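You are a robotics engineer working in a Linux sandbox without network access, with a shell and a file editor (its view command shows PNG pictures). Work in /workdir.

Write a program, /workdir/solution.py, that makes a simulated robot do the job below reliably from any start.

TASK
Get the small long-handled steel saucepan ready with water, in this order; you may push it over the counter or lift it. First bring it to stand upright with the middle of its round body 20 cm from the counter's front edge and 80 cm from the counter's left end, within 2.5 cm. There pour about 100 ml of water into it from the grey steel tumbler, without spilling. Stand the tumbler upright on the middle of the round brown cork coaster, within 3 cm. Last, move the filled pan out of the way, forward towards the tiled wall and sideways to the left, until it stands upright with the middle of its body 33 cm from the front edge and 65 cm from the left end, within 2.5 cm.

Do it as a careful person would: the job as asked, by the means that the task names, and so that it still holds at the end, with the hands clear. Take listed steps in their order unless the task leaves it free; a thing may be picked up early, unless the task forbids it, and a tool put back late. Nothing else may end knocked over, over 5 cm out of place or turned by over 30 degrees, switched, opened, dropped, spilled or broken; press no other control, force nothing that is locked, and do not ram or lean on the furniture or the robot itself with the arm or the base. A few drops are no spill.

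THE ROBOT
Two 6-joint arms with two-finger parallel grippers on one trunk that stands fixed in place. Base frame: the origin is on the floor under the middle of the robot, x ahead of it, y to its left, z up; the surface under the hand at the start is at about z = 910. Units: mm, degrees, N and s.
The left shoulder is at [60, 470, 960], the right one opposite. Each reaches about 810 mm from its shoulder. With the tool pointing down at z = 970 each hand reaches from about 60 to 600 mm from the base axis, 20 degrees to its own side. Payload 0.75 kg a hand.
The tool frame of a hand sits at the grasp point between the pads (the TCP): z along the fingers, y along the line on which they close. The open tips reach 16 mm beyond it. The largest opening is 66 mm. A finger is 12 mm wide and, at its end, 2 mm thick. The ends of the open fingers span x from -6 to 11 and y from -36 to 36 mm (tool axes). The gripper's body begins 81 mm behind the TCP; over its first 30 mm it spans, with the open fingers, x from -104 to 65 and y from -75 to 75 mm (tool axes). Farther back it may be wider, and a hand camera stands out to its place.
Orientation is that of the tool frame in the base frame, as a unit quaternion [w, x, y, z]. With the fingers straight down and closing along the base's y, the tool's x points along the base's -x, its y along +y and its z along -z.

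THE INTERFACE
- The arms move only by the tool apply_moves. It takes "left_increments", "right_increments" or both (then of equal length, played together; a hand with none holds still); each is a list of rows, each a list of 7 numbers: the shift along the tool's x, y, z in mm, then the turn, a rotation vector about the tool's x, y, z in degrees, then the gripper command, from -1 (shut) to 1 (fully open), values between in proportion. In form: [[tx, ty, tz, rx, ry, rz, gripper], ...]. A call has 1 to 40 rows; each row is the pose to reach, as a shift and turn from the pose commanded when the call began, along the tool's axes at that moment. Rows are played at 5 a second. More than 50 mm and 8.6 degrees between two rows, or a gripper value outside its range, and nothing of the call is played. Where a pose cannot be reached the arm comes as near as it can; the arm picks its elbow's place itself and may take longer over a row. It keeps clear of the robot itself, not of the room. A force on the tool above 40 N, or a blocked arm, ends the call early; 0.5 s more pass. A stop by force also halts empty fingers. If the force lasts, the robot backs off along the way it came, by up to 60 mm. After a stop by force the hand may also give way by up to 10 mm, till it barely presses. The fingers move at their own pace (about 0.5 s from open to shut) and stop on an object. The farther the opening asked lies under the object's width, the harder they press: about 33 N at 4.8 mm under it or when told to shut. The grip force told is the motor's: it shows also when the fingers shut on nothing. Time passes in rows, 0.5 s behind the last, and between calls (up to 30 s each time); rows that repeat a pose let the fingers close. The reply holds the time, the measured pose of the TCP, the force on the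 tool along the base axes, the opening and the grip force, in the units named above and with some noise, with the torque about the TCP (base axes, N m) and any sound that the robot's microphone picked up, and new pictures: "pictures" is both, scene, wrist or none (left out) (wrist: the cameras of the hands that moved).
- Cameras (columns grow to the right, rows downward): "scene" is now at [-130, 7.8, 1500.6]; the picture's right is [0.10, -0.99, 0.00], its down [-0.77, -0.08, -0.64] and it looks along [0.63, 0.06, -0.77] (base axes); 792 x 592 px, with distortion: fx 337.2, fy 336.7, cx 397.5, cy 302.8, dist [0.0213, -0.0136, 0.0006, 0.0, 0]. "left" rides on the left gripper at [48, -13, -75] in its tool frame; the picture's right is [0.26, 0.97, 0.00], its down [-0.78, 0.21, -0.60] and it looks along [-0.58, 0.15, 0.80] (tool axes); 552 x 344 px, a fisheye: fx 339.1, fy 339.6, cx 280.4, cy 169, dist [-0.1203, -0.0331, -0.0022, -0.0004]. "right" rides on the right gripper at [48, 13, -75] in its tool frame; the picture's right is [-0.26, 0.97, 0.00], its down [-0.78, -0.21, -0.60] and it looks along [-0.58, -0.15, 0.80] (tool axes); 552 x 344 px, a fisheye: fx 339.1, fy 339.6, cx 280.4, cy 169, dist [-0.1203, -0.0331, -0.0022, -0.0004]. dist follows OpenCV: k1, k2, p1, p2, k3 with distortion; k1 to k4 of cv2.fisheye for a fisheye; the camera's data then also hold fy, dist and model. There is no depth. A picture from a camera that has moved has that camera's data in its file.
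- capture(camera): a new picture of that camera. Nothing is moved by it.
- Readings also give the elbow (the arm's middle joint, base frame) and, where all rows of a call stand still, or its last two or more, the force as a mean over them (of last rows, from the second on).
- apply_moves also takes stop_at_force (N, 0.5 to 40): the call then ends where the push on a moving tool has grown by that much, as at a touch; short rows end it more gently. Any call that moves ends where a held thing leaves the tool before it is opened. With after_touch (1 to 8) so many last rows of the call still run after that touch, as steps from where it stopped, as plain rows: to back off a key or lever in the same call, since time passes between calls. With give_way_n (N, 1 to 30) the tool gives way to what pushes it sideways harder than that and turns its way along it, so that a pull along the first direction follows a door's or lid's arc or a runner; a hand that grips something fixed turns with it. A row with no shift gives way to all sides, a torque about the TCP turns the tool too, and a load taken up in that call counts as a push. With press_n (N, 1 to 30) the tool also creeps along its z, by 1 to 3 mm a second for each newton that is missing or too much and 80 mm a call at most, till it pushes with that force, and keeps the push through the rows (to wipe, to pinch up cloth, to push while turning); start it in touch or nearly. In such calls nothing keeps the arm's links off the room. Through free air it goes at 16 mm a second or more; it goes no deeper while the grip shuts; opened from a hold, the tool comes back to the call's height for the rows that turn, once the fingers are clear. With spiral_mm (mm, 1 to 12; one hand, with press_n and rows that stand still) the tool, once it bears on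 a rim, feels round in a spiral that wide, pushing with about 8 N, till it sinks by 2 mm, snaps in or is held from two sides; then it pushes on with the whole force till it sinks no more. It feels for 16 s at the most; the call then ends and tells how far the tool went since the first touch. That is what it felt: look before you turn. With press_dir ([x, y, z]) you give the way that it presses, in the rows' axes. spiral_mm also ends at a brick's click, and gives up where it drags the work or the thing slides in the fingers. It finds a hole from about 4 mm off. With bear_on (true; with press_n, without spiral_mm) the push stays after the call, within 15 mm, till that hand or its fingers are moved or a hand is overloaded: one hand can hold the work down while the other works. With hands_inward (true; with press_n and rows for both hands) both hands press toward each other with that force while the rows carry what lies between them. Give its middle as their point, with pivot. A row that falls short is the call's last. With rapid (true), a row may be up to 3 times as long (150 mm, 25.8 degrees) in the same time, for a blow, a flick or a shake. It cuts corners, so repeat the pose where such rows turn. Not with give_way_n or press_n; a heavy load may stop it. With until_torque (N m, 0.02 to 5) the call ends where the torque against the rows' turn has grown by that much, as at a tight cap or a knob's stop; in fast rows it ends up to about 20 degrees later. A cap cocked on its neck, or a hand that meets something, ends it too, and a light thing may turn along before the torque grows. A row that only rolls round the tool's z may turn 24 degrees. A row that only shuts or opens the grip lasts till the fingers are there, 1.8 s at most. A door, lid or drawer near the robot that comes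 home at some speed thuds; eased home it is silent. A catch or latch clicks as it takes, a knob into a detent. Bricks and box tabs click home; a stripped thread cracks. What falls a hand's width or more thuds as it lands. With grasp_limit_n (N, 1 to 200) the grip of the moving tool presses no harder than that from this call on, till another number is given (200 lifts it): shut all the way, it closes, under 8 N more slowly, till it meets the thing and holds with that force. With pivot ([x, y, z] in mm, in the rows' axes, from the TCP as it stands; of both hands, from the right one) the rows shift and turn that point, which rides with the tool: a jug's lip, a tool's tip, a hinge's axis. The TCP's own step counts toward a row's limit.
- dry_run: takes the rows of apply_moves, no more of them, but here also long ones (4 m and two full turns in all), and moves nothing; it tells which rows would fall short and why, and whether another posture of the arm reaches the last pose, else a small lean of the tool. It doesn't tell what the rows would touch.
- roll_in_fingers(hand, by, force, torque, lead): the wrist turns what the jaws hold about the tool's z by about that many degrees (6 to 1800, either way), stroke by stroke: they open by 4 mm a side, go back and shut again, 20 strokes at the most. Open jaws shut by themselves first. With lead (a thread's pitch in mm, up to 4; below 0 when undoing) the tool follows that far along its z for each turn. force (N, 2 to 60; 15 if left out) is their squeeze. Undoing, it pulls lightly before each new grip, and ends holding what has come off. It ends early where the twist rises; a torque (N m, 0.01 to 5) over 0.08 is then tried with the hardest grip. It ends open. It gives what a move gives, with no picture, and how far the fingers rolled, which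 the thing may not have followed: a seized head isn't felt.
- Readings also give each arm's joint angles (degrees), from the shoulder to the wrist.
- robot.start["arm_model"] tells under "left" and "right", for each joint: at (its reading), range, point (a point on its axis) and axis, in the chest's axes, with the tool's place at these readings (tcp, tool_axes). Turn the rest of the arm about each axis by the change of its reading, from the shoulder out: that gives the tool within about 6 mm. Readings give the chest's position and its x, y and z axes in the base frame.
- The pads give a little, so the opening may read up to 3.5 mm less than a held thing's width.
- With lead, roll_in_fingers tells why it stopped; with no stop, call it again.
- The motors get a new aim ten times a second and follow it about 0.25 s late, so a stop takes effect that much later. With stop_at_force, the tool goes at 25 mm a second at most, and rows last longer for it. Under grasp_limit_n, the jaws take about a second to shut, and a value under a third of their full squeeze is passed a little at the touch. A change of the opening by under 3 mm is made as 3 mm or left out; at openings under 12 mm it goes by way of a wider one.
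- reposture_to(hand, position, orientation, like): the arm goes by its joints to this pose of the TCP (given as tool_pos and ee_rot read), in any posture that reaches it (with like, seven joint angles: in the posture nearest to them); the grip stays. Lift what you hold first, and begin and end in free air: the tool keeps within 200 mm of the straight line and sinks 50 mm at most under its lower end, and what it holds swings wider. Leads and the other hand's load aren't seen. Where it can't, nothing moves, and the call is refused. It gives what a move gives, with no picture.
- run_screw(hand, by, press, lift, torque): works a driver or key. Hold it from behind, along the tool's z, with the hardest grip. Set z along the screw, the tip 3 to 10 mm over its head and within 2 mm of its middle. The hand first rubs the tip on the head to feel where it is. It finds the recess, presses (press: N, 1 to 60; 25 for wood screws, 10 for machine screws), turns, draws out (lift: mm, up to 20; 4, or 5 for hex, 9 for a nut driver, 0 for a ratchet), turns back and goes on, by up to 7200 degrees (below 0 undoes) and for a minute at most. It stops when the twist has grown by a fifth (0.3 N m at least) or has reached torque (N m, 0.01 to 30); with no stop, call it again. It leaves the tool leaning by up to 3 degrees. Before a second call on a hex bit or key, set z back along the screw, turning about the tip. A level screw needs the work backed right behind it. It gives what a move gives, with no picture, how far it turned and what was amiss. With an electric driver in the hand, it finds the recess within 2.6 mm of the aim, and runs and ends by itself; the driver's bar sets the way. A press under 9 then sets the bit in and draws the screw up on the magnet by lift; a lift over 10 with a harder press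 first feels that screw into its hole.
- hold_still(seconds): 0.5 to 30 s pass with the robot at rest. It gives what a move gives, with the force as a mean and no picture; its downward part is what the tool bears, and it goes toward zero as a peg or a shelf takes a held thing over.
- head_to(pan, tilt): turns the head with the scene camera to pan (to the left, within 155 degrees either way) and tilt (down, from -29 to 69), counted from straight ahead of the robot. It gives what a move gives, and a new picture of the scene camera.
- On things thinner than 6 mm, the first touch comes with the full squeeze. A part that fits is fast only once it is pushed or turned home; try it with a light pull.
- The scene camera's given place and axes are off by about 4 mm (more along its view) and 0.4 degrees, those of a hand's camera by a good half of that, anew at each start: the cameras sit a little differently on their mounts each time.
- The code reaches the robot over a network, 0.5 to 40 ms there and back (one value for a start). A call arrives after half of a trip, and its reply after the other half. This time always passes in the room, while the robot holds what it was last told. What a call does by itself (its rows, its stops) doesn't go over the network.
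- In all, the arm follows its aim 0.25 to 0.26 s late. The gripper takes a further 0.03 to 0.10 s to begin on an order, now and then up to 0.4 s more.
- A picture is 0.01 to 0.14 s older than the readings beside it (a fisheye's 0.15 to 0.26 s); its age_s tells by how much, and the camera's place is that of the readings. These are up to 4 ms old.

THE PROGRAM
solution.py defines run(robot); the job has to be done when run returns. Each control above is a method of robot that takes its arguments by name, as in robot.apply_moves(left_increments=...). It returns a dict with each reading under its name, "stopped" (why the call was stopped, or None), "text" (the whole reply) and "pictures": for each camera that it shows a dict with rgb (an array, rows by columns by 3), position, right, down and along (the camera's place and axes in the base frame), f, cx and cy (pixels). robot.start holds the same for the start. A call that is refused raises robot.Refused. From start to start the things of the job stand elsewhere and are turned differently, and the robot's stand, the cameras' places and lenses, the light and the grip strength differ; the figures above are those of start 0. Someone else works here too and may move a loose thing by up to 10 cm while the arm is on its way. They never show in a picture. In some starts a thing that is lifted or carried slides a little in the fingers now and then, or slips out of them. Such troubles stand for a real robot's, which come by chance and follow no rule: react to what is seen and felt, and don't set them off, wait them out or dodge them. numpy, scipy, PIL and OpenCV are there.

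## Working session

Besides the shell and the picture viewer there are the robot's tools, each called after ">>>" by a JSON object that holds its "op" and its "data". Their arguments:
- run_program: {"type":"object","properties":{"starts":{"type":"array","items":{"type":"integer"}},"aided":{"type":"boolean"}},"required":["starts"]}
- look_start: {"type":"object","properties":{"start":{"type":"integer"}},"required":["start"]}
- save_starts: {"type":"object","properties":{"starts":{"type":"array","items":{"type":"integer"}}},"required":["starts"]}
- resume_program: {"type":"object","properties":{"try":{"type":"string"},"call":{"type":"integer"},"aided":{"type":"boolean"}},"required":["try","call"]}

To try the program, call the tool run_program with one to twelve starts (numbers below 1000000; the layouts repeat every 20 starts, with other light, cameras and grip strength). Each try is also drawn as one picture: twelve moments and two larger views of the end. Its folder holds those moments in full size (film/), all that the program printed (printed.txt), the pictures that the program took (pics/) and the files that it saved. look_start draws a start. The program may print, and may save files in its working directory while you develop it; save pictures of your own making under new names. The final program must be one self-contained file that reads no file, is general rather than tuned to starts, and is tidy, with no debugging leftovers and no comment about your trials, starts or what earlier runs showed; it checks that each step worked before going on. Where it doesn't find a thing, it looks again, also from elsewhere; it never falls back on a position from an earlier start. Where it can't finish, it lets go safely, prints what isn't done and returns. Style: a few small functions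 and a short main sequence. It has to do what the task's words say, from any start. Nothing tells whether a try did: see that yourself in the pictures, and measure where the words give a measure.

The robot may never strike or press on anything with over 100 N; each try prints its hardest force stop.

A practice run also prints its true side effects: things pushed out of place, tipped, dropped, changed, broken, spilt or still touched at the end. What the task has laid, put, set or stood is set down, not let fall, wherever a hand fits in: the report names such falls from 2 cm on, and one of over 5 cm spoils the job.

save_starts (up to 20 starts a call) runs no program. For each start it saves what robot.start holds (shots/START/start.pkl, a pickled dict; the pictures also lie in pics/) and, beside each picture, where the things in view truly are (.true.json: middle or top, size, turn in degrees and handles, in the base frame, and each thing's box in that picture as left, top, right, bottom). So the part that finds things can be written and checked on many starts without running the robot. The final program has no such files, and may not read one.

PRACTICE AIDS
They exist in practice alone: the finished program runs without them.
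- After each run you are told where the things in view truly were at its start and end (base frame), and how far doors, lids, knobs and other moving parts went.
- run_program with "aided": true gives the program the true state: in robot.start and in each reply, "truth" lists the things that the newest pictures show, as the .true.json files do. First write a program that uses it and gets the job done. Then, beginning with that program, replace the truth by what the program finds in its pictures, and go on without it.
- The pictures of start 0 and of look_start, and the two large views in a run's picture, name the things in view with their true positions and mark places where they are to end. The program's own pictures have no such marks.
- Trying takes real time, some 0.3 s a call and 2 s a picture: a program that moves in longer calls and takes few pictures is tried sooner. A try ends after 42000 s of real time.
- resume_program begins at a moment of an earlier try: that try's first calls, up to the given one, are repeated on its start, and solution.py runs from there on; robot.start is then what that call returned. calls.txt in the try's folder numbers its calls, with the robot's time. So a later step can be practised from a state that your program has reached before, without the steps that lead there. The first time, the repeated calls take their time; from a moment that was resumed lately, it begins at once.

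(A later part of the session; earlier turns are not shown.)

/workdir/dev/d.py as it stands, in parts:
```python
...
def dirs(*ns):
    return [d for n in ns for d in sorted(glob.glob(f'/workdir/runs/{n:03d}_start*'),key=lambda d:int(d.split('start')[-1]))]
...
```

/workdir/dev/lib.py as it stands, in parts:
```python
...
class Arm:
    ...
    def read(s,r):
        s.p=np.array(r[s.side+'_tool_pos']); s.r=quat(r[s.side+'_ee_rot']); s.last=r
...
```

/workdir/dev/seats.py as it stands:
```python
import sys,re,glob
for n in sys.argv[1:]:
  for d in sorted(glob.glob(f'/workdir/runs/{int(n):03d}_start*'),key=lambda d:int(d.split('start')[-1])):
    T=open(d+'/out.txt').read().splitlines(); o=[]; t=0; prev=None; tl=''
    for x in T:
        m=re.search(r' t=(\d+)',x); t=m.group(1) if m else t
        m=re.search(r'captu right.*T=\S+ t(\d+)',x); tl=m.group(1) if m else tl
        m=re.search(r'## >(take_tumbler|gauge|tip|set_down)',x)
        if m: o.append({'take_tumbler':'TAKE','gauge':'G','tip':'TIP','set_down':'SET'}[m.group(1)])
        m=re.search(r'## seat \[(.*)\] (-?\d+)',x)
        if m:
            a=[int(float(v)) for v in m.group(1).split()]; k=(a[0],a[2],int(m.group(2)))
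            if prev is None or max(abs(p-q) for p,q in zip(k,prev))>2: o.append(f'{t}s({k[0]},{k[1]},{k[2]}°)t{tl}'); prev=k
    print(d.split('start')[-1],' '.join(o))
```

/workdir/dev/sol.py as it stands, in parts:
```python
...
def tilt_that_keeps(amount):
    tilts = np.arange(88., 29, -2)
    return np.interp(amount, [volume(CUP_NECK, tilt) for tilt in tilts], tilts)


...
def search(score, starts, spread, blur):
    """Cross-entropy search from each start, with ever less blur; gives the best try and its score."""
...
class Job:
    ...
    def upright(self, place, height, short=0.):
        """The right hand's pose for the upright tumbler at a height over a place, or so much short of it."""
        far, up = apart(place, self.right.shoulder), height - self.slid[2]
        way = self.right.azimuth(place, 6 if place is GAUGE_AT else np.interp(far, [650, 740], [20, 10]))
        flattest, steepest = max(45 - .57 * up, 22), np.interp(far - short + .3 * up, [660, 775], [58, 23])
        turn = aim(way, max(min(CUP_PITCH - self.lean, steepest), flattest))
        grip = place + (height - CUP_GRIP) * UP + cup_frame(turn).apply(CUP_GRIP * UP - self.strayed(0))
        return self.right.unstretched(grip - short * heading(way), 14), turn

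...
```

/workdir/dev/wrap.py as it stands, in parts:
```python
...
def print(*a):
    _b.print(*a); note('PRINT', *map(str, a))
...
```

```bash
cd /workdir/dev; sed -i -e "s/6 if place is GAUGE_AT/0 if place is GAUGE_AT/" -e "s/flattest, steepest = max(45 - .57 \* up, 22), np.interp(far - short + .3 \* up, \[660, 775\], \[58, 23\])/flattest = np.interp(up, [10, 40, CARRY_H], [39, 22, 28])       # keeps the hand off the counter\n        steepest = np.interp(far - short + .3 * up, [660, 775], [58, 23])   # keeps the wrist in reach/" sol.py; sed -n '/def upright/,/def take_tumbler/p' sol.py; python k3.py | cut -c1-120 | head -10; awk 'length>120' sol.py;  cat sol.py wrap.py > ../solution.py
```

```text
    def upright(self, place, height, short=0.):
        """The right hand's pose for the upright tumbler at a height over a place, or so much short of it."""
        far, up = apart(place, self.right.shoulder), height - self.slid[2]
        way = self.right.azimuth(place, 0 if place is GAUGE_AT else np.interp(far, [650, 740], [20, 10]))
        flattest = np.interp(up, [10, 40, CARRY_H], [39, 22, 28])       # keeps the hand off the counter
        steepest = np.interp(far - short + .3 * up, [660, 775], [58, 23])   # keeps the wrist in reach
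        turn = aim(way, max(min(CUP_PITCH - self.lean, steepest), flattest))
        grip = place + (height - CUP_GRIP) * UP + cup_frame(turn).apply(CUP_GRIP * UP - self.strayed(0))
        return self.right.unstretched(grip - short * heading(way), 14), turn

    def take_tumbler(self):
cup>wait     j5 18 (18, 24, (-15, 0, 12))  j4 57 (3, 24, (-15, 0, 12)) j6 64 d 600 (18, -25, (-12, 0, -25))
wait>gauge   j5 13 (3, 24, (-15, 0, 12))  j4 54 (3, 24, (-15, 0, 12)) j6 61 d 588 (3, -10, (-12, 0, -25))
gauge>pan    j5 8 (9, 24, (-15, 0, 12))  j4 128 (9, 12, (-15, 0, 12)) j6 114 d 600 (7, -25, (-12, 0, -25))
pour         j5 13 (9, -25, (-12, 0, -25))  j4 145 (9, 12, (-15, 0, 12)) j6 125 d 592 (7, -25, (-12, 0, -25))
gauge>spare  j5 12 (9, 24, (-15, 0, 12))  j4 57 (13, 24, (-15, 0, 12)) j6 64 d 588 (3, -10, (-12, 0, -25))
spare down   j5 13 (9, -10, (-15, 0, 12))  j4 148 (9, 24, (0, 0, 0)) j6 161 d 551 (7, -25, (-12, 0, -25))
wait>mat     j5 17 (5, 24, (-15, 0, 12))  j4 61 (10, 24, (-15, 0, 12)) j6 71 d 601 (13, -25, (-12, 0, -25))
mat down     j5 17 (17, 12, (-15, 0, 12))  j4 110 (10, 24, (-15, 0, 12)) j6 120 d 601 (13, -25, (-12, 0, -25))
mat down2    j5 11 (13, 24, (0, 0, 0))  j4 139 (10, 24, (0, 0, 0)) j6 150 d 597 (5, 24, (-15, 0, 12))
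back spare   j5 13 (9, -10, (-15, 0, 12))  j4 148 (9, 24, (0, 0, 0)) j6 161 d 484 (7, -25, (-12, 0, -25))
```

>>> {"op": "run_program", "data": {"starts": [218,200,227,147,249,251,245,253,256,257,250,243], "aided": true}}

```text
start 218: the program ran to its end; ended at 350 s after 185 calls; force stops 0; side effects: none; picture: runs/021_start218/film.png
truly, at the start (base frame, mm): milk pan middle [424.0, 447.0, 959.0], turned 90.0 degrees; granite counter top [670.0, 0.0, 910.0], turned -90.0 degrees; steel tumbler middle [567.0, -136.0, 957.0], turned 135.0 degrees; coaster middle [555.0, 6.0, 913.0], turned -88.0 degrees; kitchen scale tare button middle [578.0, 459.0, 929.0], slid to -0.0 (shut 0.0, open 2.0)
truly, at the end (base frame, mm): milk pan middle [528.0, 334.0, 959.0], turned 163.0 degrees; granite counter top [670.0, 0.0, 910.0], turned -90.0 degrees; steel tumbler middle [557.0, 11.0, 963.0], turned 135.0 degrees; coaster middle [555.0, 6.0, 913.0], turned -88.0 degrees; kitchen scale tare button middle [578.0, 459.0, 929.0], slid to -0.0 (shut 0.0, open 2.0)
truly, parts that move: kitchen scale tare button slides from 0 (shut) to 2 (open) mm: -0 at the start, -0 to -0 on the way, -0 at the end; kettle switch turns from 0 (shut) to 14 (open) degrees: 0 at the start, 0 to 0 on the way, 0 at the end; grinder dial turns from 0 (shut) to 144 (open) degrees: 0 at the start, 0 to 0 on the way, 0 at the end; kettle lid turns from 0 (shut) to 82 (open) degrees: -0 at the start, -0 to -0 on the way, -0 at the end; induction plate heat dial turns from 210 (shut) to 0 (open) degrees: 210 at the start, 210 to 210 on the way, 210 at the end; narrow unit drawer slides from 0 (shut) to 475 (open) mm: 0 at the start, 0 to 0 on the way, 0 at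 the end; top drawer slides from 0 (shut) to 475 (open) mm: 0 at the start, 0 to 0 on the way, 0 at the end; second drawer slides from 0 (shut) to 475 (open) mm: 0 at the start, 0 to 0 on the way, 0 at the end
Trouble: the tumbler has slid in the fingers
Done, with 104 ml in the pan.

start 200: the program ran to its end; ended at 314 s after 170 calls; force stops 0; side effects: none; picture: runs/021_start200/film.png
truly, at the start (base frame, mm): milk pan middle [444.0, 203.0, 959.0], turned 90.0 degrees; granite counter top [670.0, -100.0, 910.0], turned -90.0 degrees; steel tumbler middle [436.0, -160.0, 957.0], turned -61.0 degrees; coaster middle [595.0, -35.0, 913.0], turned -2.0 degrees
truly, at the end (base frame, mm): milk pan middle [542.0, 239.0, 959.0], turned 153.0 degrees; granite counter top [670.0, -100.0, 910.0], turned -90.0 degrees; steel tumbler middle [607.0, -35.0, 963.0], turned -53.0 degrees; coaster middle [595.0, -35.0, 913.0], turned -2.0 degrees; kitchen scale tare button middle [578.0, 359.0, 929.0], slid to -0.0 (shut 0.0, open 2.0)
truly, parts that move: kitchen scale tare button slides from 0 (shut) to 2 (open) mm: -0 at the start, -0 to -0 on the way, -0 at the end; kettle switch turns from 0 (shut) to 14 (open) degrees: 0 at the start, 0 to 0 on the way, 0 at the end; grinder dial turns from 0 (shut) to 144 (open) degrees: 0 at the start, 0 to 0 on the way, 0 at the end; narrow unit drawer slides from 0 (shut) to 475 (open) mm: 0 at the start, 0 to 0 on the way, 0 at the end; top drawer slides from 0 (shut) to 475 (open) mm: 0 at the start, 0 to 0 on the way, 0 at the end; kettle lid turns from 0 (shut) to 82 (open) degrees: -0 at the start, -0 to -0 on the way, -0 at the end; induction plate heat dial turns from 210 (shut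) to 0 (open) degrees: 210 at the start, 210 to 210 on the way, 210 at the end; second drawer slides from 0 (shut) to 475 (open) mm: 0 at the start, 0 to 0 on the way, 0 at the end
Trouble: the tumbler has slid in the fingers
Done, with 99 ml in the pan.

start 227: the program ran to its end; ended at 326 s after 174 calls; force stops 0; side effects: none; picture: runs/021_start227/film.png
truly, at the start (base frame, mm): milk pan middle [432.0, 365.0, 959.0], turned 90.0 degrees; granite counter top [670.0, 0.0, 910.0], turned -90.0 degrees; steel tumbler middle [505.0, -160.0, 957.0], turned 30.0 degrees; coaster middle [634.0, -130.0, 913.0], turned -167.0 degrees
truly, at the end (base frame, mm): milk pan middle [540.0, 322.0, 959.0], turned 160.0 degrees; granite counter top [670.0, 0.0, 910.0], turned -90.0 degrees; steel tumbler middle [646.0, -124.0, 963.0], turned 15.0 degrees; coaster middle [634.0, -130.0, 913.0], turned -167.0 degrees; kitchen scale tare button middle [578.0, 459.0, 929.0], slid to -0.0 (shut 0.0, open 2.0)
truly, parts that move: kitchen scale tare button slides from 0 (shut) to 2 (open) mm: -0 at the start, -0 to -0 on the way, -0 at the end; kettle switch turns from 0 (shut) to 14 (open) degrees: 0 at the start, 0 to 0 on the way, 0 at the end; induction plate heat dial turns from 210 (shut) to 0 (open) degrees: 210 at the start, 210 to 210 on the way, 210 at the end; narrow unit drawer slides from 0 (shut) to 475 (open) mm: 0 at the start, 0 to 0 on the way, 0 at the end; top drawer slides from 0 (shut) to 475 (open) mm: 0 at the start, 0 to 0 on the way, 0 at the end; grinder dial turns from 0 (shut) to 144 (open) degrees: 0 at the start, 0 to 0 on the way, 0 at the end; second drawer slides from 0 (shut) to 475 (open) mm: 0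 at the start, 0 to 0 on the way, 0 at the end; kettle lid turns from 0 (shut) to 82 (open) degrees: -0 at the start, -0 to -0 on the way, -0 at the end
Trouble: the tumbler has slid in the fingers
Done, with 113 ml in the pan.

start 147: the program ran to its end; ended at 252 s after 135 calls; force stops 0; side effects: none; picture: runs/021_start147/film.png
truly, at the start (base frame, mm): milk pan middle [432.0, 365.0, 959.0], turned 90.0 degrees; granite counter top [670.0, 0.0, 910.0], turned -90.0 degrees; steel tumbler middle [505.0, -160.0, 957.0], turned 30.0 degrees; coaster middle [634.0, -130.0, 913.0], turned -167.0 degrees
truly, at the end (base frame, mm): milk pan middle [543.0, 322.0, 959.0], turned 159.0 degrees; granite counter top [670.0, 0.0, 910.0], turned -90.0 degrees; steel tumbler middle [645.0, -144.0, 963.0], turned 17.0 degrees; coaster middle [634.0, -130.0, 913.0], turned -167.0 degrees; kitchen scale tare button middle [578.0, 459.0, 929.0], slid to -0.0 (shut 0.0, open 2.0)
truly, parts that move: kitchen scale tare button slides from 0 (shut) to 2 (open) mm: -0 at the start, -0 to -0 on the way, -0 at the end; kettle switch turns from 0 (shut) to 14 (open) degrees: 0 at the start, 0 to 0 on the way, 0 at the end; induction plate heat dial turns from 210 (shut) to 0 (open) degrees: 210 at the start, 210 to 210 on the way, 210 at the end; narrow unit drawer slides from 0 (shut) to 475 (open) mm: 0 at the start, 0 to 0 on the way, 0 at the end; top drawer slides from 0 (shut) to 475 (open) mm: 0 at the start, 0 to 0 on the way, 0 at the end; grinder dial turns from 0 (shut) to 144 (open) degrees: 0 at the start, 0 to 0 on the way, 0 at the end; second drawer slides from 0 (shut) to 475 (open) mm: 0 at the start, 0 to 0 on the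 way, 0 at the end; kettle lid turns from 0 (shut) to 82 (open) degrees: -0 at the start, -0 to -0 on the way, -0 at the end
Done, with 96 ml in the pan.

start 249: the program ran to its end; ended at 263 s after 141 calls; force stops 0; side effects: none; picture: runs/021_start249/film.png
truly, at the start (base frame, mm): milk pan middle [347.0, 181.0, 959.0], turned 90.0 degrees; granite counter top [620.0, -250.0, 910.0], turned -90.0 degrees; steel tumbler middle [437.0, -335.0, 957.0], turned 70.0 degrees; coaster middle [618.0, -225.0, 913.0], turned 167.0 degrees; mortar middle [590.0, 510.0, 955.0], turned -90.0 degrees; kitchen scale tare button middle [528.0, 209.0, 929.0], slid to -0.0 (shut 0.0, open 2.0); pestle middle [610.0, 625.0, 929.0], turned -2.0 degrees; top drawer middle [472.0, 390.0, 779.0], slid to 0.0 (shut 0.0, open 475.0)
truly, at the end (base frame, mm): milk pan middle [508.0, 102.0, 959.0], turned 140.0 degrees; granite counter top [620.0, -250.0, 910.0], turned -90.0 degrees; steel tumbler middle [621.0, -232.0, 963.0], turned 62.0 degrees; coaster middle [618.0, -225.0, 913.0], turned 167.0 degrees; mortar middle [590.0, 510.0, 955.0], turned -90.0 degrees; kitchen scale tare button middle [528.0, 209.0, 929.0], slid to -0.0 (shut 0.0, open 2.0)
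truly, parts that move: kitchen scale tare button slides from 0 (shut) to 2 (open) mm: -0 at the start, -0 to -0 on the way, -0 at the end; top drawer slides from 0 (shut) to 475 (open) mm: 0 at the start, 0 to 0 on the way, 0 at the end; kettle switch turns from 0 (shut) to 14 (open) degrees: 0 at the start, 0 to 0 on the way, 0 at the end; grinder dial turns from 0 (shut) to 144 (open) degrees: 0 at the start, 0 to 0 on the way, 0 at the end; kettle lid turns from 0 (shut) to 82 (open) degrees: -0 at the start, -0 to -0 on the way, -0 at the end; second drawer slides from 0 (shut) to 475 (open) mm: 0 at the start, 0 to 0 on the way, 0 at the end
Done, with 102 ml in the pan.

start 251: the program ran to its end; ended at 259 s after 140 calls; force stops 0; side effects: none; picture: runs/021_start251/film.png
truly, at the start (base frame, mm): milk pan middle [308.0, 189.0, 959.0], turned 90.0 degrees; granite counter top [620.0, -250.0, 910.0], turned -90.0 degrees; steel tumbler middle [404.0, -365.0, 957.0], turned 105.0 degrees; coaster middle [639.0, -232.0, 913.0], turned -100.0 degrees; mortar middle [590.0, 510.0, 955.0], turned -90.0 degrees; kitchen scale tare button middle [528.0, 209.0, 929.0], slid to -0.0 (shut 0.0, open 2.0); pestle middle [610.0, 625.0, 929.0], turned -2.0 degrees; top drawer middle [472.0, 390.0, 779.0], slid to 0.0 (shut 0.0, open 475.0)
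truly, at the end (base frame, mm): milk pan middle [502.0, 101.0, 959.0], turned 139.0 degrees; granite counter top [620.0, -250.0, 910.0], turned -90.0 degrees; steel tumbler middle [648.0, -234.0, 963.0], turned 113.0 degrees; coaster middle [638.0, -233.0, 913.0], turned -101.0 degrees; mortar middle [590.0, 510.0, 955.0], turned -90.0 degrees
truly, parts that move: kitchen scale tare button slides from 0 (shut) to 2 (open) mm: -0 at the start, -0 to -0 on the way, -0 at the end; top drawer slides from 0 (shut) to 475 (open) mm: 0 at the start, 0 to 0 on the way, 0 at the end; kettle switch turns from 0 (shut) to 14 (open) degrees: 0 at the start, 0 to 0 on the way, 0 at the end; second drawer slides from 0 (shut) to 475 (open) mm: 0 at the start, 0 to 0 on the way, 0 at the end; grinder dial turns from 0 (shut) to 144 (open) degrees: 0 at the start, 0 to 0 on the way, 0 at the end; kettle lid turns from 0 (shut) to 82 (open) degrees: -0 at the start, -0 to -0 on the way, -0 at the end
Done, with 103 ml in the pan.

start 245: the program ran to its end; ended at 252 s after 134 calls; force stops 0; side effects: none; picture: runs/021_start245/film.png
truly, at the start (base frame, mm): milk pan middle [550.0, 170.0, 959.0], turned 90.0 degrees; granite counter top [670.0, -100.0, 910.0], turned -90.0 degrees; steel tumbler middle [486.0, -269.0, 957.0], turned -37.0 degrees; coaster middle [716.0, -111.0, 913.0], turned 75.0 degrees; mortar middle [640.0, 660.0, 955.0], turned -90.0 degrees
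truly, at the end (base frame, mm): milk pan middle [545.0, 238.0, 959.0], turned 153.0 degrees; granite counter top [670.0, -100.0, 910.0], turned -90.0 degrees; steel tumbler middle [716.0, -114.0, 963.0], turned -38.0 degrees; coaster middle [716.0, -111.0, 913.0], turned 75.0 degrees; kitchen scale tare button middle [578.0, 359.0, 929.0], slid to -0.0 (shut 0.0, open 2.0)
truly, parts that move: kitchen scale tare button slides from 0 (shut) to 2 (open) mm: -0 at the start, -0 to -0 on the way, -0 at the end; kettle switch turns from 0 (shut) to 14 (open) degrees: 0 at the start, 0 to 0 on the way, 0 at the end; narrow unit drawer slides from 0 (shut) to 475 (open) mm: 0 at the start, 0 to 0 on the way, 0 at the end; grinder dial turns from 0 (shut) to 144 (open) degrees: 0 at the start, 0 to 0 on the way, 0 at the end; top drawer slides from 0 (shut) to 475 (open) mm: 0 at the start, 0 to 0 on the way, 0 at the end; kettle lid turns from 0 (shut) to 82 (open) degrees: -0 at the start, -0 to -0 on the way, -0 at the end; induction plate heat dial turns from 210 (shut) to 0 (open) degrees: 210 at the start, 210 to 210 on the way, 210 at the end; second drawer slides from 0 (shut) to 475 (open) mm: 0 at the start, 0 to 0 on the way, 0 at the end
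Done, with 98 ml in the pan.

start 253: the program ran to its end; ended at 414 s after 215 calls; force stops 0; side effects: none; picture: runs/021_start253/film.png
truly, at the start (base frame, mm): milk pan middle [440.0, 95.0, 959.0], turned 90.0 degrees; granite counter top [720.0, -250.0, 910.0], turned -90.0 degrees; steel tumbler middle [426.0, -209.0, 957.0], turned -157.0 degrees; coaster middle [760.0, -234.0, 913.0], turned -36.0 degrees
truly, at the end (base frame, mm): milk pan middle [590.0, 96.0, 959.0], turned 147.0 degrees; granite counter top [720.0, -250.0, 910.0], turned -90.0 degrees; steel tumbler middle [757.0, -239.0, 963.0], turned -179.0 degrees; coaster middle [760.0, -234.0, 913.0], turned -36.0 degrees
truly, parts that move: kettle switch turns from 0 (shut) to 14 (open) degrees: 0 at the start, 0 to 0 on the way, 0 at the end; grinder dial turns from 0 (shut) to 144 (open) degrees: 0 at the start, 0 to 0 on the way, 0 at the end; kitchen scale tare button slides from 0 (shut) to 2 (open) mm: -0 at the start, -0 to -0 on the way, -0 at the end; top drawer slides from 0 (shut) to 475 (open) mm: 0 at the start, 0 to 0 on the way, 0 at the end; kettle lid turns from 0 (shut) to 82 (open) degrees: -0 at the start, -0 to -0 on the way, -0 at the end; second drawer slides from 0 (shut) to 475 (open) mm: 0 at the start, 0 to 0 on the way, 0 at the end
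Trouble: the pan has moved
Trouble: the tumbler has slid in the fingers
Trouble: the tumbler has slid in the fingers
Done, with 94 ml in the pan.

start 256: the program ran to its end; ended at 278 s after 147 calls; force stops 0; side effects: none; picture: runs/021_start256/film.png
truly, at the start (base frame, mm): milk pan middle [308.0, 167.0, 959.0], turned 90.0 degrees; granite counter top [620.0, -250.0, 910.0], turned -90.0 degrees; steel tumbler middle [406.0, -225.0, 957.0], turned 85.0 degrees; coaster middle [612.0, -389.0, 913.0], turned 159.0 degrees; mortar middle [590.0, 510.0, 955.0], turned -90.0 degrees; kitchen scale tare button middle [528.0, 209.0, 929.0], slid to -0.0 (shut 0.0, open 2.0); pestle middle [610.0, 625.0, 929.0], turned -2.0 degrees; top drawer middle [472.0, 390.0, 779.0], slid to 0.0 (shut 0.0, open 475.0)
truly, at the end (base frame, mm): milk pan middle [504.0, 105.0, 959.0], turned 139.0 degrees; granite counter top [620.0, -250.0, 910.0], turned -90.0 degrees; steel tumbler middle [621.0, -392.0, 963.0], turned 60.0 degrees; coaster middle [612.0, -389.0, 913.0], turned 159.0 degrees; mortar middle [590.0, 510.0, 955.0], turned -90.0 degrees; kitchen scale tare button middle [528.0, 209.0, 929.0], slid to -0.0 (shut 0.0, open 2.0)
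truly, parts that move: kitchen scale tare button slides from 0 (shut) to 2 (open) mm: -0 at the start, -0 to -0 on the way, -0 at the end; top drawer slides from 0 (shut) to 475 (open) mm: 0 at the start, 0 to 0 on the way, 0 at the end; kettle switch turns from 0 (shut) to 14 (open) degrees: 0 at the start, 0 to 0 on the way, 0 at the end; grinder dial turns from 0 (shut) to 144 (open) degrees: 0 at the start, 0 to 0 on the way, 0 at the end; kettle lid turns from 0 (shut) to 82 (open) degrees: -0 at the start, -0 to -0 on the way, -0 at the end; second drawer slides from 0 (shut) to 475 (open) mm: 0 at the start, 0 to 0 on the way, 0 at the end
Trouble: the pan has moved
Done, with 97 ml in the pan.

start 257: the program ran to its end; ended at 250 s after 137 calls; force stops 0; side effects: none; picture: runs/021_start257/film.png
truly, at the start (base frame, mm): milk pan middle [358.0, 253.0, 959.0], turned 90.0 degrees; granite counter top [620.0, 0.0, 910.0], turned -90.0 degrees; steel tumbler middle [352.0, 8.0, 957.0], turned -176.0 degrees; coaster middle [652.0, -100.0, 913.0], turned -8.0 degrees; kitchen scale tare button middle [528.0, 459.0, 929.0], slid to -0.0 (shut 0.0, open 2.0); tea strainer middle [635.0, -470.0, 934.0], turned -2.0 degrees; teaspoon middle [605.0, -305.0, 918.0], turned 6.0 degrees; induction plate heat dial middle [569.0, -760.0, 947.0], turned to 210.0 degrees (shut 210.0, open 0.0)
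truly, at the end (base frame, mm): milk pan middle [491.0, 322.0, 959.0], turned 162.0 degrees; granite counter top [620.0, 0.0, 910.0], turned -90.0 degrees; steel tumbler middle [653.0, -93.0, 963.0], turned 156.0 degrees; coaster middle [652.0, -100.0, 913.0], turned -8.0 degrees; kitchen scale tare button middle [528.0, 459.0, 929.0], slid to -0.0 (shut 0.0, open 2.0); kitchen scale middle [610.0, 520.0, 919.0], turned -86.0 degrees
truly, parts that move: kitchen scale tare button slides from 0 (shut) to 2 (open) mm: -0 at the start, -0 to -0 on the way, -0 at the end; induction plate heat dial turns from 210 (shut) to 0 (open) degrees: 210 at the start, 210 to 210 on the way, 210 at the end; kettle switch turns from 0 (shut) to 14 (open) degrees: 0 at the start, 0 to 0 on the way, 0 at the end; grinder dial turns from 0 (shut) to 144 (open) degrees: 0 at the start, 0 to 0 on the way, 0 at the end; narrow unit drawer slides from 0 (shut) to 475 (open) mm: 0 at the start, 0 to 0 on the way, 0 at the end; top drawer slides from 0 (shut) to 475 (open) mm: 0 at the start, 0 to 0 on the way, 0 at the end; kettle lid turns from 0 (shut) to 82 (open) degrees: -0 at the start, -0 to -0 on the way, -0 at the end
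Done, with 99 ml in the pan.

start 250: the program ran to its end; ended at 265 s after 144 calls; force stops 0; side effects: none; picture: runs/021_start250/film.png
truly, at the start (base frame, mm): milk pan middle [345.0, 213.0, 959.0], turned 90.0 degrees; granite counter top [670.0, -200.0, 910.0], turned -90.0 degrees; steel tumbler middle [495.0, -350.0, 957.0], turned 103.0 degrees; coaster middle [505.0, -237.0, 913.0], turned -86.0 degrees; mortar middle [640.0, 560.0, 955.0], turned -90.0 degrees; kitchen scale tare button middle [578.0, 259.0, 929.0], slid to -0.0 (shut 0.0, open 2.0)
truly, at the end (base frame, mm): milk pan middle [543.0, 147.0, 959.0], turned 144.0 degrees; granite counter top [670.0, -200.0, 910.0], turned -90.0 degrees; steel tumbler middle [514.0, -233.0, 963.0], turned 115.0 degrees; coaster middle [505.0, -237.0, 913.0], turned -86.0 degrees
truly, parts that move: kitchen scale tare button slides from 0 (shut) to 2 (open) mm: -0 at the start, -0 to -0 on the way, -0 at the end; kettle switch turns from 0 (shut) to 14 (open) degrees: 0 at the start, 0 to 0 on the way, 0 at the end; top drawer slides from 0 (shut) to 475 (open) mm: 0 at the start, 0 to 0 on the way, 0 at the end; second drawer slides from 0 (shut) to 475 (open) mm: 0 at the start, 0 to 0 on the way, 0 at the end; grinder dial turns from 0 (shut) to 144 (open) degrees: 0 at the start, 0 to 0 on the way, 0 at the end; kettle lid turns from 0 (shut) to 82 (open) degrees: -0 at the start, -0 to -0 on the way, -0 at the end
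Done, with 101 ml in the pan.

start 243: the program ran to its end; ended at 387 s after 207 calls; force stops 0; side effects: none; picture: runs/021_start243/film.png
truly, at the start (base frame, mm): milk pan middle [363.0, 160.0, 959.0], turned 90.0 degrees; granite counter top [620.0, -150.0, 910.0], turned -90.0 degrees; steel tumbler middle [380.0, -168.0, 957.0], turned -67.0 degrees; coaster middle [623.0, -189.0, 913.0], turned 119.0 degrees; kitchen scale tare button middle [528.0, 309.0, 929.0], slid to -0.0 (shut 0.0, open 2.0); mortar middle [590.0, 610.0, 955.0], turned -90.0 degrees; kitchen scale middle [610.0, 370.0, 919.0], turned -86.0 degrees; top drawer middle [472.0, 490.0, 779.0], slid to 0.0 (shut 0.0, open 475.0)
truly, at the end (base frame, mm): milk pan middle [504.0, 192.0, 959.0], turned 141.0 degrees; granite counter top [620.0, -150.0, 910.0], turned -90.0 degrees; steel tumbler middle [630.0, -191.0, 963.0], turned -94.0 degrees; coaster middle [623.0, -189.0, 913.0], turned 119.0 degrees; kitchen scale tare button middle [528.0, 309.0, 929.0], slid to -0.0 (shut 0.0, open 2.0); mortar middle [590.0, 610.0, 955.0], turned -90.0 degrees; kitchen scale middle [610.0, 370.0, 919.0], turned -86.0 degrees; top drawer middle [472.0, 490.0, 779.0], slid to 0.0 (shut 0.0, open 475.0)
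truly, parts that move: kitchen scale tare button slides from 0 (shut) to 2 (open) mm: -0 at the start, -0 to -0 on the way, -0 at the end; top drawer slides from 0 (shut) to 475 (open) mm: 0 at the start, 0 to 0 on the way, 0 at the end; kettle switch turns from 0 (shut) to 14 (open) degrees: 0 at the start, 0 to 0 on the way, 0 at the end; grinder dial turns from 0 (shut) to 144 (open) degrees: 0 at the start, 0 to 0 on the way, 0 at the end; kettle lid turns from 0 (shut) to 82 (open) degrees: -0 at the start, -0 to -0 on the way, -0 at the end; second drawer slides from 0 (shut) to 475 (open) mm: 0 at the start, 0 to 0 on the way, 0 at the end
Trouble: the tumbler has slid in the fingers
Trouble: the tumbler has slid in the fingers
Done, with 99 ml in the pan.
```

```bash
cd /workdir/dev; python ev.py 21 | cut -c1-220; python seats.py 21 | cut -c1-420; grep -h " r n=" ../runs/021_*/out.txt | python -c "
import sys,re,numpy as np
q=np.array([list(map(int,re.search(r'q=\[(.*?)\]',l).group(1).split(','))) for l in sys.stdin]); print(q.min(0),q.max(0))"
```

```text
147 corner [ 7. -8.] pan1 [  3. -11.] pan2 [ 1. -7.] cup [ 11. -14.] lean [4, 4, 4] ml [142, 63, 46] = 96 tilt [67, 71] F28 cor2.20 tum1.82 out2.00 pan1.63 han1.65 lev1.10 coa1.92
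200 corner [-3.  3.] pan1 [-2.  3.] pan2 [-3.  3.] cup [12.  0.] lean [2, 2, 2] ml [133, 43, 34] = 99 tilt [69, 71] F27 cor2.34 tum1.68 out2.25 pan1.58 han1.36 lev1.23 coa1.44
        Trouble: the tumbler has slid in the fingers
218 corner [ 3. 17.] pan1 [-7. 11.] pan2 [-12.   9.] cup [2. 5.] lean [3, 4, 4, 5] ml [148, 86, 84, 44] = 104 tilt [65, 74] F32 cor2.20 tum1.12 out2.26 pan1.47 han2.47 lev1.29 coa1.81
        Trouble: the tumbler has slid in the fingers
227 corner [-4. -8.] pan1 [-4. -5.] pan2 [-1. -6.] cup [12.  6.] lean [5, 4, 5] ml [157, 79, 43] = 114 tilt [63, 68] F27 cor2.24 tum1.35 out2.14 pan1.58 han2.20 lev1.12 coa1.79
        Trouble: the tumbler has slid in the fingers
243 corner [ 3. -7.] pan1 [-3. -8.] pan2 [ 0. -7.] cup [ 7. -2.] lean [3, 3, 1] ml [137, 48, 38] = 99 tilt [69, 71] F31 cor2.66 tum1.81 out2.25 pan1.84 han2.50 lev1.27 coa1.89
        Trouble: the tumbler has slid in the fingers
        Trouble: the tumbler has slid in the fingers
245 corner [1. 0.] pan1 [0. 2.] pan2 [0. 2.] cup [ 0. -3.] lean [3, 2, 2] ml [153, 69, 55] = 98 tilt [64, 67] F34 cor2.24 tum1.59 out1.51 pan1.74 han2.38 lev1.26 coa1.73
249 corner [2. 5.] pan1 [3. 2.] pan2 [3. 2.] cup [ 3. -7.] lean [3, 3, 2] ml [145, 60, 43] = 102 tilt [66, 69] F30 cor2.73 tum1.75 out2.59 pan1.66 han2.34 lev1.28 coa1.85
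250 corner [-5.  1.] pan1 [-5.  5.] pan2 [-8.  1.] cup [9. 4.] lean [5, 2, 3] ml [131, 47, 30] = 101 tilt [70, 74] F26 cor2.44 tum1.66 out2.29 pan1.73 han2.36 lev1.24 coa1.85
251 corner [6. 2.] pan1 [-4.  6.] pan2 [-4.  0.] cup [10. -1.] lean [2, 5, 4] ml [132, 58, 29] = 103 tilt [70, 77] F26 cor2.52 tum1.70 out2.02 pan1.84 han2.50 lev1.35 coa1.81
253 corner [-8. -1.] pan1 [3. 2.] pan2 [-9.  3.] cup [-3. -5.] lean [1, 1, 1] ml [149, 149, 55] = 94 tilt [66] F37 cor2.63 tum1.50 out1.90 pan1.36 han2.00 lev1.16 coa1.72
        Trouble: the pan has moved
        Trouble: the tumbler has slid in the fingers
        Trouble: the tumbler has slid in the fingers
256 corner [2. 3.] pan1 [4. 2.] pan2 [-2.  4.] cup [ 9. -3.] lean [1, 2, 2] ml [146, 65, 49] = 97 tilt [66, 70] F25 cor2.46 tum1.85 out1.78 pan1.77 han2.37 lev1.31 coa1.89
        Trouble: the pan has moved
257 corner [ 2. -4.] pan1 [ 1. -1.] pan2 [ 1. -4.] cup [1. 7.] lean [4, 4, 4] ml [150, 83, 52] = 98 tilt [64, 72] F27 cor2.04 tum1.33 out2.12 pan1.71 han2.22 lev1.29 coa1.71
147 TAKE 29s(-2,-1,-3°)t2 G TIP G 126s(-2,2,-6°)t3 TIP 138s(-3,9,-14°)t28 G SET
200 TAKE 30s(-2,-1,0°)t1 35s(-8,5,-2°)t3 G TIP G 129s(-12,7,-2°)t2 TIP 139s(-13,11,-5°)t23 G 182s(-15,15,-10°)t5 SET TAKE 237s(-3,-12,-8°)t9 SET
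218 TAKE 30s(-4,5,1°)t3 36s(-7,5,0°)t5 G 101s(-12,11,-3°)t3 TIP G 134s(-14,14,-8°)t4 TIP 145s(-17,17,-12°)t23 SET TAKE 205s(-1,0,1°)t2 212s(-1,4,-4°)t7 G TIP G 258s(0,7,-6°)t5 SET
227 TAKE 29s(-1,2,-5°)t3 G TIP 103s(-2,3,-13°)t29 G 125s(-4,5,-17°)t3 SET 135s(-8,5,-20°)t3 TAKE 181s(-1,-1,-1°)t3 G TIP 212s(-2,0,2°)t20 G SET
243 TAKE 30s(0,2,-2°)t0 G 89s(-2,3,-11°)t3 TIP G 126s(-2,5,-14°)t0 TIP G 160s(-4,7,-18°)t2 SET 171s(-6,6,-15°)t1 TAKE 215s(5,6,0°)t1 G 252s(6,16,-4°)t2 SET TAKE 306s(-1,0,0°)t0 311s(-1,6,1°)t2 SET 319s(-2,5,4°)t1
245 TAKE 29s(-1,0,-1°)t1 33s(-2,-1,-4°)t2 74s(0,0,0°)t4 G TIP 102s(-1,-1,-11°)t18 G 126s(-2,-1,0°)t13 TIP G SET 194s(-3,-1,-4°)t3
249 TAKE 29s(0,0,-1°)t1 G 95s(-8,9,-6°)t2 TIP 110s(-9,13,-11°)t23 G 138s(-13,14,-12°)t2 TIP G SET
250 TAKE 30s(-2,-1,-1°)t1 G 97s(-1,0,-4°)t4 TIP 110s(-2,0,0°)t17 G TIP G 168s(3,5,-2°)t1 188s(-2,1,-1°)t3 SET
251 TAKE 28s(0,0,0°)t2 G TIP 110s(0,2,4°)t15 G 133s(-2,5,5°)t5 TIP G 185s(-1,8,7°)t8 SET 198s(-3,13,5°)t7
253 TAKE 30s(-1,2,-6°)t6 G 112s(-1,4,-10°)t3 TIP 126s(-1,6,-16°)t30 SET 140s(-2,6,-20°)t4 TAKE 190s(-1,-1,-4°)t4 194s(-2,1,-8°)t5 G TIP G 245s(-1,6,-16°)t8 SET 259s(-4,4,-15°)t4 TAKE 304s(-4,-15,-8°)t8 G 320s(-9,-10,-12°)t4 341s(-12,-2,-7°)t5 SET 355s(-16,1,-8°)t8
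256 TAKE 30s(0,2,-3°)t3 G TIP G TIP G SET
257 TAKE 29s(0,0,1°)t4 36s(-3,-2,0°)t7 G 89s(0,0,2°)t6 TIP G TIP G 179s(-3,-2,-1°)t5 SET 188s(-1,0,3°)t5
[ -12  -48   31 -142   12 -150] [ 75  52 162 139 113 125]
```

View /workdir/runs/021_start227/film.png

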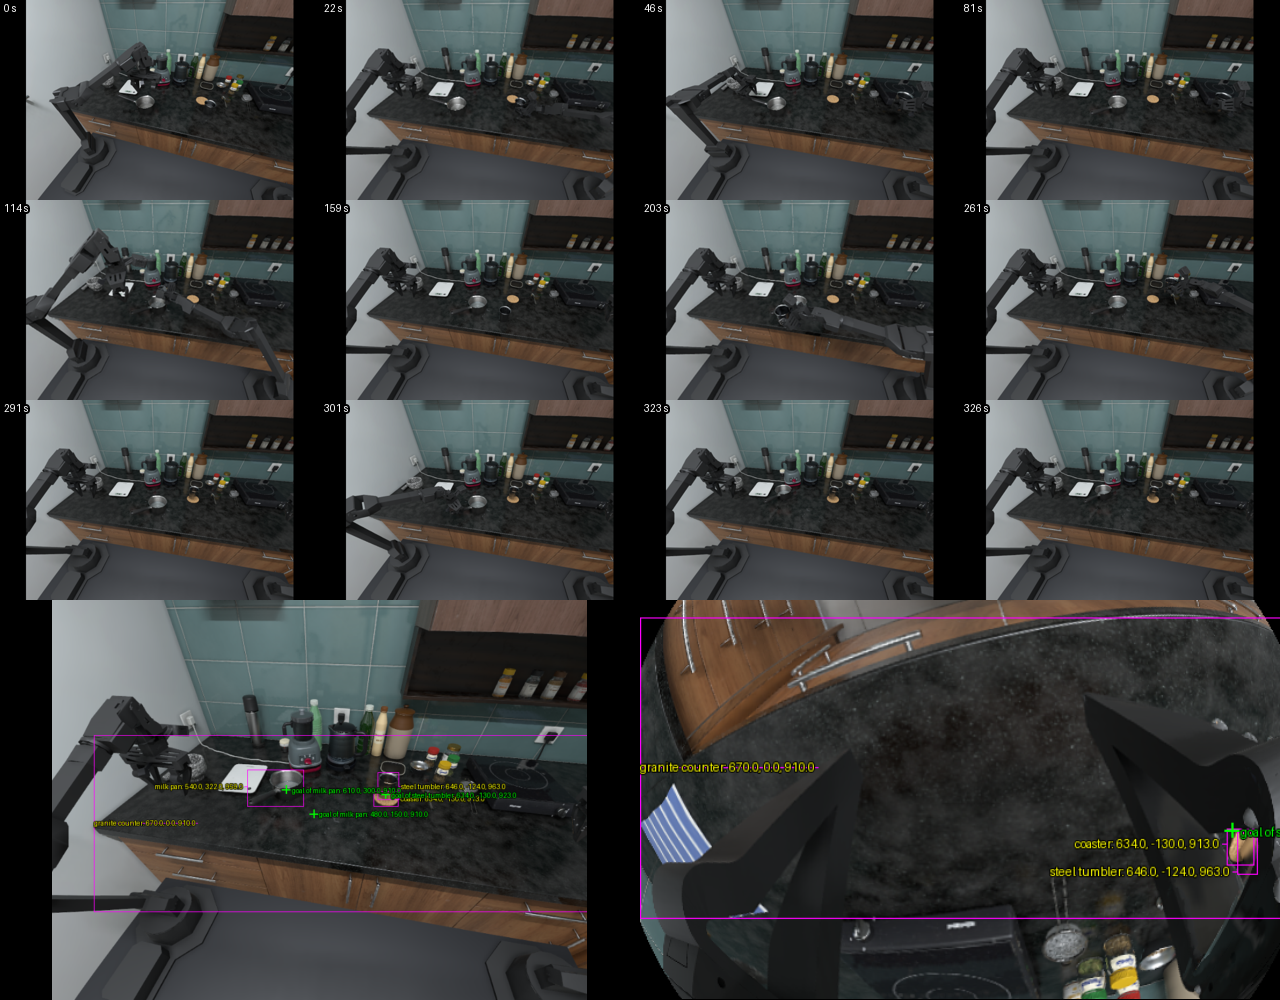

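```bash
cd /workdir/dev; cat > p2.py <<'E'
from d import *
import re
R=[]
for d in dirs(19,20,21):
    T=open(d+'/out.txt').read().splitlines(); fit=None; pend=None; grip=0; prev=None; seat=None
    for x in T:
        if '>take_tumbler' in x: grip+=1
        m=re.search(r'sight_outline \[(.*)\]',x)
        if m: fit=np.array(m.group(1).split(),float)
        m=re.search(r'<tip (.*)',x)
        if m: pend=(float(m.group(1)),fit,grip)
        m=re.search(r'<gauge (.*)',x)
        if m:
            k=float(m.group(1))
            if pend:
                t,f,g=pend; R.append((d[-13:],t,prev,k,S.tilt_that_keeps(k)-t,*f,g,grip,*fit))
            pend=None; prev=k
for r in R: print(r[0],'tilt %.1f %3.0f>%3.0f extra %4.1f | x%5.1f y%5.1f z%5.1f lean%6.1f side%5.1f grip %d %d | after z%5.1f lean %5.1f side %4.1f'%(*r[1:12],*r[14:]))
A=np.array([r[1:] for r in R]); y=A[:,3]; print(y.mean(),y.std())
for cols in ([0],[6],[7],[8],[0,6,7],[0,6,7,8],[0,4,5,6,7,8]):
    X=np.c_[np.ones(len(A)),A[:,cols]]; c=np.linalg.lstsq(X,y,rcond=None)[0]; print(cols,np.round(c,3).tolist(),(y-X@c).std())
E
python p2.py | tail -62
```

```text
/019_start211 tilt 68.4 136> 64 extra -4.9 | x -8.3 y -2.3 z  0.2 lean  -8.6 side  1.9 grip 1 1 | after z -0.3 lean  -4.5 side -0.8
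/019_start211 tilt 76.8  64> 35 extra -5.7 | x -8.0 y -2.4 z  0.6 lean  -4.2 side -0.8 grip 1 1 | after z  5.7 lean -13.7 side -1.2
/019_start213 tilt 69.5 132> 43 extra -0.6 | x -1.3 y  0.2 z -0.5 lean  -7.6 side -0.4 grip 1 1 | after z -0.5 lean  -7.9 side -0.2
/019_start213 tilt 71.8  43> 37 extra -1.1 | x -1.4 y  0.4 z -0.4 lean  -7.7 side -0.2 grip 1 1 | after z  1.6 lean -10.4 side  0.2
/019_start217 tilt 62.9 158>100 extra -7.6 | x -3.4 y  0.9 z  7.5 lean   6.0 side -0.4 grip 1 1 | after z  7.1 lean   5.5 side -0.5
/019_start217 tilt 73.5 100> 53 extra -7.3 | x -3.1 y  0.5 z  7.2 lean   6.1 side -0.4 grip 1 1 | after z  7.2 lean   5.4 side -0.5
/019_start218 tilt 64.6 149> 80 extra -4.7 | x -4.4 y  0.3 z  5.6 lean   1.3 side  0.6 grip 1 1 | after z  8.7 lean  -0.1 side  0.2
/019_start218 tilt 71.8  80> 57 extra -6.5 | x  0.3 y -0.0 z  7.3 lean  -3.5 side -0.2 grip 2 2 | after z  6.8 lean  -3.3 side -0.4
/019_start218 tilt 72.9  57> 48 extra -5.5 | x -0.1 y  0.2 z 10.1 lean  -6.9 side  0.2 grip 2 2 | after z 10.2 lean  -6.8 side  0.0
/020_start147 tilt 66.2 144> 65 extra -2.9 | x -1.6 y  0.5 z  1.5 lean  -3.6 side -0.6 grip 1 1 | after z  8.5 lean -11.4 side  0.1
/020_start147 tilt 71.4  65> 28 extra  1.8 | x -2.8 y  0.7 z 10.1 lean -14.2 side  0.2 grip 1 3 | after z  0.3 lean  -1.4 side -0.8
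/020_start200 tilt 68.7 134> 39 extra  1.1 | x -4.5 y -1.2 z  7.4 lean   6.5 side  0.6 grip 2 2 | after z  9.9 lean   8.3 side  0.8
/020_start208 tilt 64.9 149> 81 extra -5.4 | x  2.1 y  2.2 z -1.1 lean   1.0 side  1.2 grip 1 1 | after z -0.2 lean   0.3 side  1.6
/020_start208 tilt 73.1  81> 46 extra -5.2 | x  2.3 y  2.3 z -0.9 lean   1.6 side  1.0 grip 1 1 | after z -1.0 lean   1.3 side  1.1
/020_start213 tilt 69.5 130> 45 extra -1.3 | x -0.6 y  0.3 z  0.4 lean -12.9 side  0.1 grip 1 1 | after z  1.6 lean -13.0 side  0.1
/020_start213 tilt 73.8  45> 30 extra -1.2 | x -0.3 y  0.6 z  6.6 lean  -9.0 side  0.3 grip 2 2 | after z  7.2 lean  -9.0 side  0.2
/020_start218 tilt 64.9 149> 82 extra -5.5 | x -1.2 y  0.5 z  4.9 lean   2.4 side  0.1 grip 2 2 | after z  5.2 lean   4.9 side  0.1
/020_start218 tilt 72.9  82> 46 extra -5.0 | x -0.7 y  0.1 z  4.8 lean   5.8 side  0.1 grip 2 2 | after z  8.0 lean  11.1 side -0.0
/020_start225 tilt 68.8 134> 46 extra -0.9 | x  0.2 y  1.3 z  5.4 lean  -3.6 side -0.1 grip 1 1 | after z  4.3 lean  -3.2 side -0.2
/020_start225 tilt 72.1  46> 29 extra  0.9 | x  0.5 y  0.9 z  8.8 lean  -6.2 side -0.1 grip 1 1 | after z 14.3 lean  -9.7 side  0.1
/020_start226 tilt 66.2 143> 67 extra -3.5 | x -0.1 y -1.5 z  0.7 lean   1.1 side -0.5 grip 1 1 | after z -0.1 lean  -3.5 side -0.4
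/020_start226 tilt 72.4  67> 42 extra -3.3 | x -0.3 y -1.5 z  1.5 lean   1.4 side -0.3 grip 1 1 | after z -0.6 lean  -2.2 side -0.1
/020_start227 tilt 63.5 156> 67 extra -0.7 | x-11.4 y  0.7 z  5.1 lean -10.7 side -0.4 grip 1 1 | after z  2.3 lean -11.9 side -0.2
/020_start227 tilt 65.7  67> 54 extra  0.4 | x-10.3 y -0.1 z  4.3 lean -10.6 side -0.3 grip 1 1 | after z  3.1 lean -12.3 side -0.8
/020_start232 tilt 65.0 149> 55 extra  0.7 | x  1.9 y -2.1 z -0.5 lean  -4.4 side -1.0 grip 1 1 | after z -0.2 lean  -3.6 side -0.2
/020_start233 tilt 66.1 145> 65 extra -2.8 | x -1.5 y -0.2 z  0.3 lean  -2.2 side -0.9 grip 1 1 | after z -0.3 lean  -2.8 side -0.8
/020_start233 tilt 71.2  65> 41 extra -1.8 | x -1.4 y -0.1 z -0.5 lean  -2.9 side -0.2 grip 1 1 | after z  1.6 lean  -2.8 side -0.8
/020_start238 tilt 67.4 140> 60 extra -2.8 | x -0.9 y  0.7 z  3.8 lean   1.6 side  2.0 grip 1 1 | after z  3.7 lean   0.9 side  1.0
/020_start238 tilt 72.2  60> 37 extra -1.6 | x -0.9 y  0.7 z  4.0 lean   1.1 side  2.0 grip 1 1 | after z  3.8 lean   0.6 side  2.0
/020_start239 tilt 66.0 144> 68 extra -3.5 | x -3.2 y -2.0 z -1.2 lean  -9.9 side -0.5 grip 2 3 | after z  2.3 lean  -0.1 side  0.8
/020_start239 tilt 72.3  68> 42 extra -3.4 | x -3.0 y -2.1 z  3.8 lean  -3.8 side -0.5 grip 3 4 | after z  3.5 lean  -0.4 side  1.0
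/021_start147 tilt 66.5 142> 63 extra -2.7 | x -2.4 y  0.4 z  2.8 lean  -2.0 side -0.3 grip 1 1 | after z  5.0 lean  -5.8 side -0.1
/021_start147 tilt 70.9  63> 46 extra -3.0 | x -2.6 y  0.5 z 11.2 lean -13.9 side  0.8 grip 1 1 | after z 11.9 lean -13.4 side  0.3
/021_start200 tilt 68.9 133> 43 extra -0.2 | x-10.5 y -1.1 z  2.7 lean  -1.9 side -0.4 grip 1 1 | after z  3.2 lean  -2.2 side -0.2
/021_start200 tilt 71.0  43> 34 extra  0.4 | x-12.6 y -1.3 z  5.9 lean  -5.2 side  0.1 grip 1 1 | after z  6.1 lean  -5.4 side  0.2
/021_start218 tilt 65.0 148> 86 extra -6.4 | x-12.2 y  0.1 z  7.1 lean  -3.0 side -0.4 grip 1 1 | after z 11.6 lean  -8.3 side -0.7
/021_start218 tilt 73.9  84> 44 extra -5.5 | x -0.1 y  0.1 z  7.5 lean  -3.7 side  0.0 grip 2 2 | after z  8.3 lean  -6.0 side -1.6
/021_start227 tilt 63.2 157> 79 extra -3.2 | x -2.3 y  0.2 z  0.2 lean -13.6 side  0.0 grip 1 2 | after z  1.7 lean  -0.3 side -1.1
/021_start227 tilt 67.8  79> 43 extra  0.9 | x -2.2 y  0.5 z  2.6 lean   1.8 side -0.2 grip 2 2 | after z  2.1 lean   1.0 side -0.3
/021_start243 tilt 68.6 137> 48 extra -1.2 | x -3.6 y -3.5 z  2.2 lean -12.0 side -0.5 grip 1 1 | after z  0.6 lean -14.4 side -0.6
/021_start243 tilt 71.3  48> 38 extra -1.1 | x -3.6 y -3.6 z  2.5 lean -11.7 side -0.4 grip 1 2 | after z  2.4 lean  -0.7 side  0.0
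/021_start245 tilt 64.1 153> 69 extra -1.7 | x -1.3 y -0.2 z  3.4 lean -11.0 side  4.1 grip 1 1 | after z  3.7 lean  -0.2 side -1.1
/021_start245 tilt 66.8  69> 55 extra -1.1 | x -0.7 y -0.5 z  2.8 lean   0.0 side -1.4 grip 1 1 | after z  3.8 lean  -0.4 side -1.2
/021_start249 tilt 65.8 145> 60 extra -1.4 | x -9.2 y -1.1 z -1.4 lean -10.6 side -0.4 grip 1 1 | after z  5.4 lean -12.3 side -0.5
/021_start249 tilt 69.3  60> 43 extra -0.6 | x-13.5 y -0.4 z  4.8 lean -10.9 side -0.2 grip 1 1 | after z  1.9 lean -11.7 side -0.3
/021_start250 tilt 70.3 131> 47 extra -2.5 | x -2.2 y  0.4 z  2.1 lean  -0.5 side -1.3 grip 1 1 | after z  2.7 lean  -0.3 side -1.6
/021_start250 tilt 74.3  47> 30 extra -1.8 | x -2.7 y  0.3 z  3.4 lean  -0.3 side -1.6 grip 1 1 | after z  1.8 lean  -1.8 side -2.1
/021_start251 tilt 69.9 132> 58 extra -4.9 | x -0.3 y -1.2 z -1.6 lean   3.5 side  0.0 grip 1 1 | after z  2.9 lean   5.5 side -0.1
/021_start251 tilt 77.4  58> 29 extra -4.5 | x -1.0 y -1.4 z  2.2 lean   6.4 side -0.5 grip 1 1 | after z  2.6 lean   5.4 side  0.0
/021_start253 tilt 65.9 149> 55 extra -0.1 | x -2.4 y  1.9 z  4.0 lean  -8.0 side  0.2 grip 2 3 | after z -7.7 lean -12.5 side -0.2
/021_start256 tilt 65.9 146> 65 extra -2.7 | x  0.2 y -2.6 z -1.0 lean  -2.2 side -0.3 grip 1 1 | after z -0.7 lean  -1.8 side -0.4
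/021_start256 tilt 70.5  65> 49 extra -3.3 | x -0.1 y -2.3 z -0.5 lean  -1.6 side -0.5 grip 1 1 | after z -1.5 lean  -1.9 side -0.5
/021_start257 tilt 64.4 150> 83 extra -5.2 | x -0.4 y  1.3 z  2.3 lean   1.5 side  0.2 grip 1 1 | after z  3.2 lean   1.3 side  0.1
/021_start257 tilt 71.8  83> 52 extra -5.2 | x -1.1 y  1.5 z  4.0 lean   0.9 side  0.9 grip 1 1 | after z  3.2 lean   0.8 side  0.3
-2.33198565477051 2.323840401670353
[0] [2.673, -0.073] 2.3100662311864655
[6] [-2.536, 0.058] 2.3159224430875427
[7] [-3.007, -0.169] 2.1172119887390632
[8] [-2.333, 0.007] 2.3238317117830154
[0, 6, 7] [1.317, -0.064, 0.028, -0.165] 2.105790153534021
[0, 6, 7, 8] [1.862, -0.073, 0.046, -0.171, -0.259] 2.0936984061994792
[0, 4, 5, 6, 7, 8] [3.422, -0.096, 0.076, -0.231, 0.088, -0.175, -0.246] 2.0661693762357447
```

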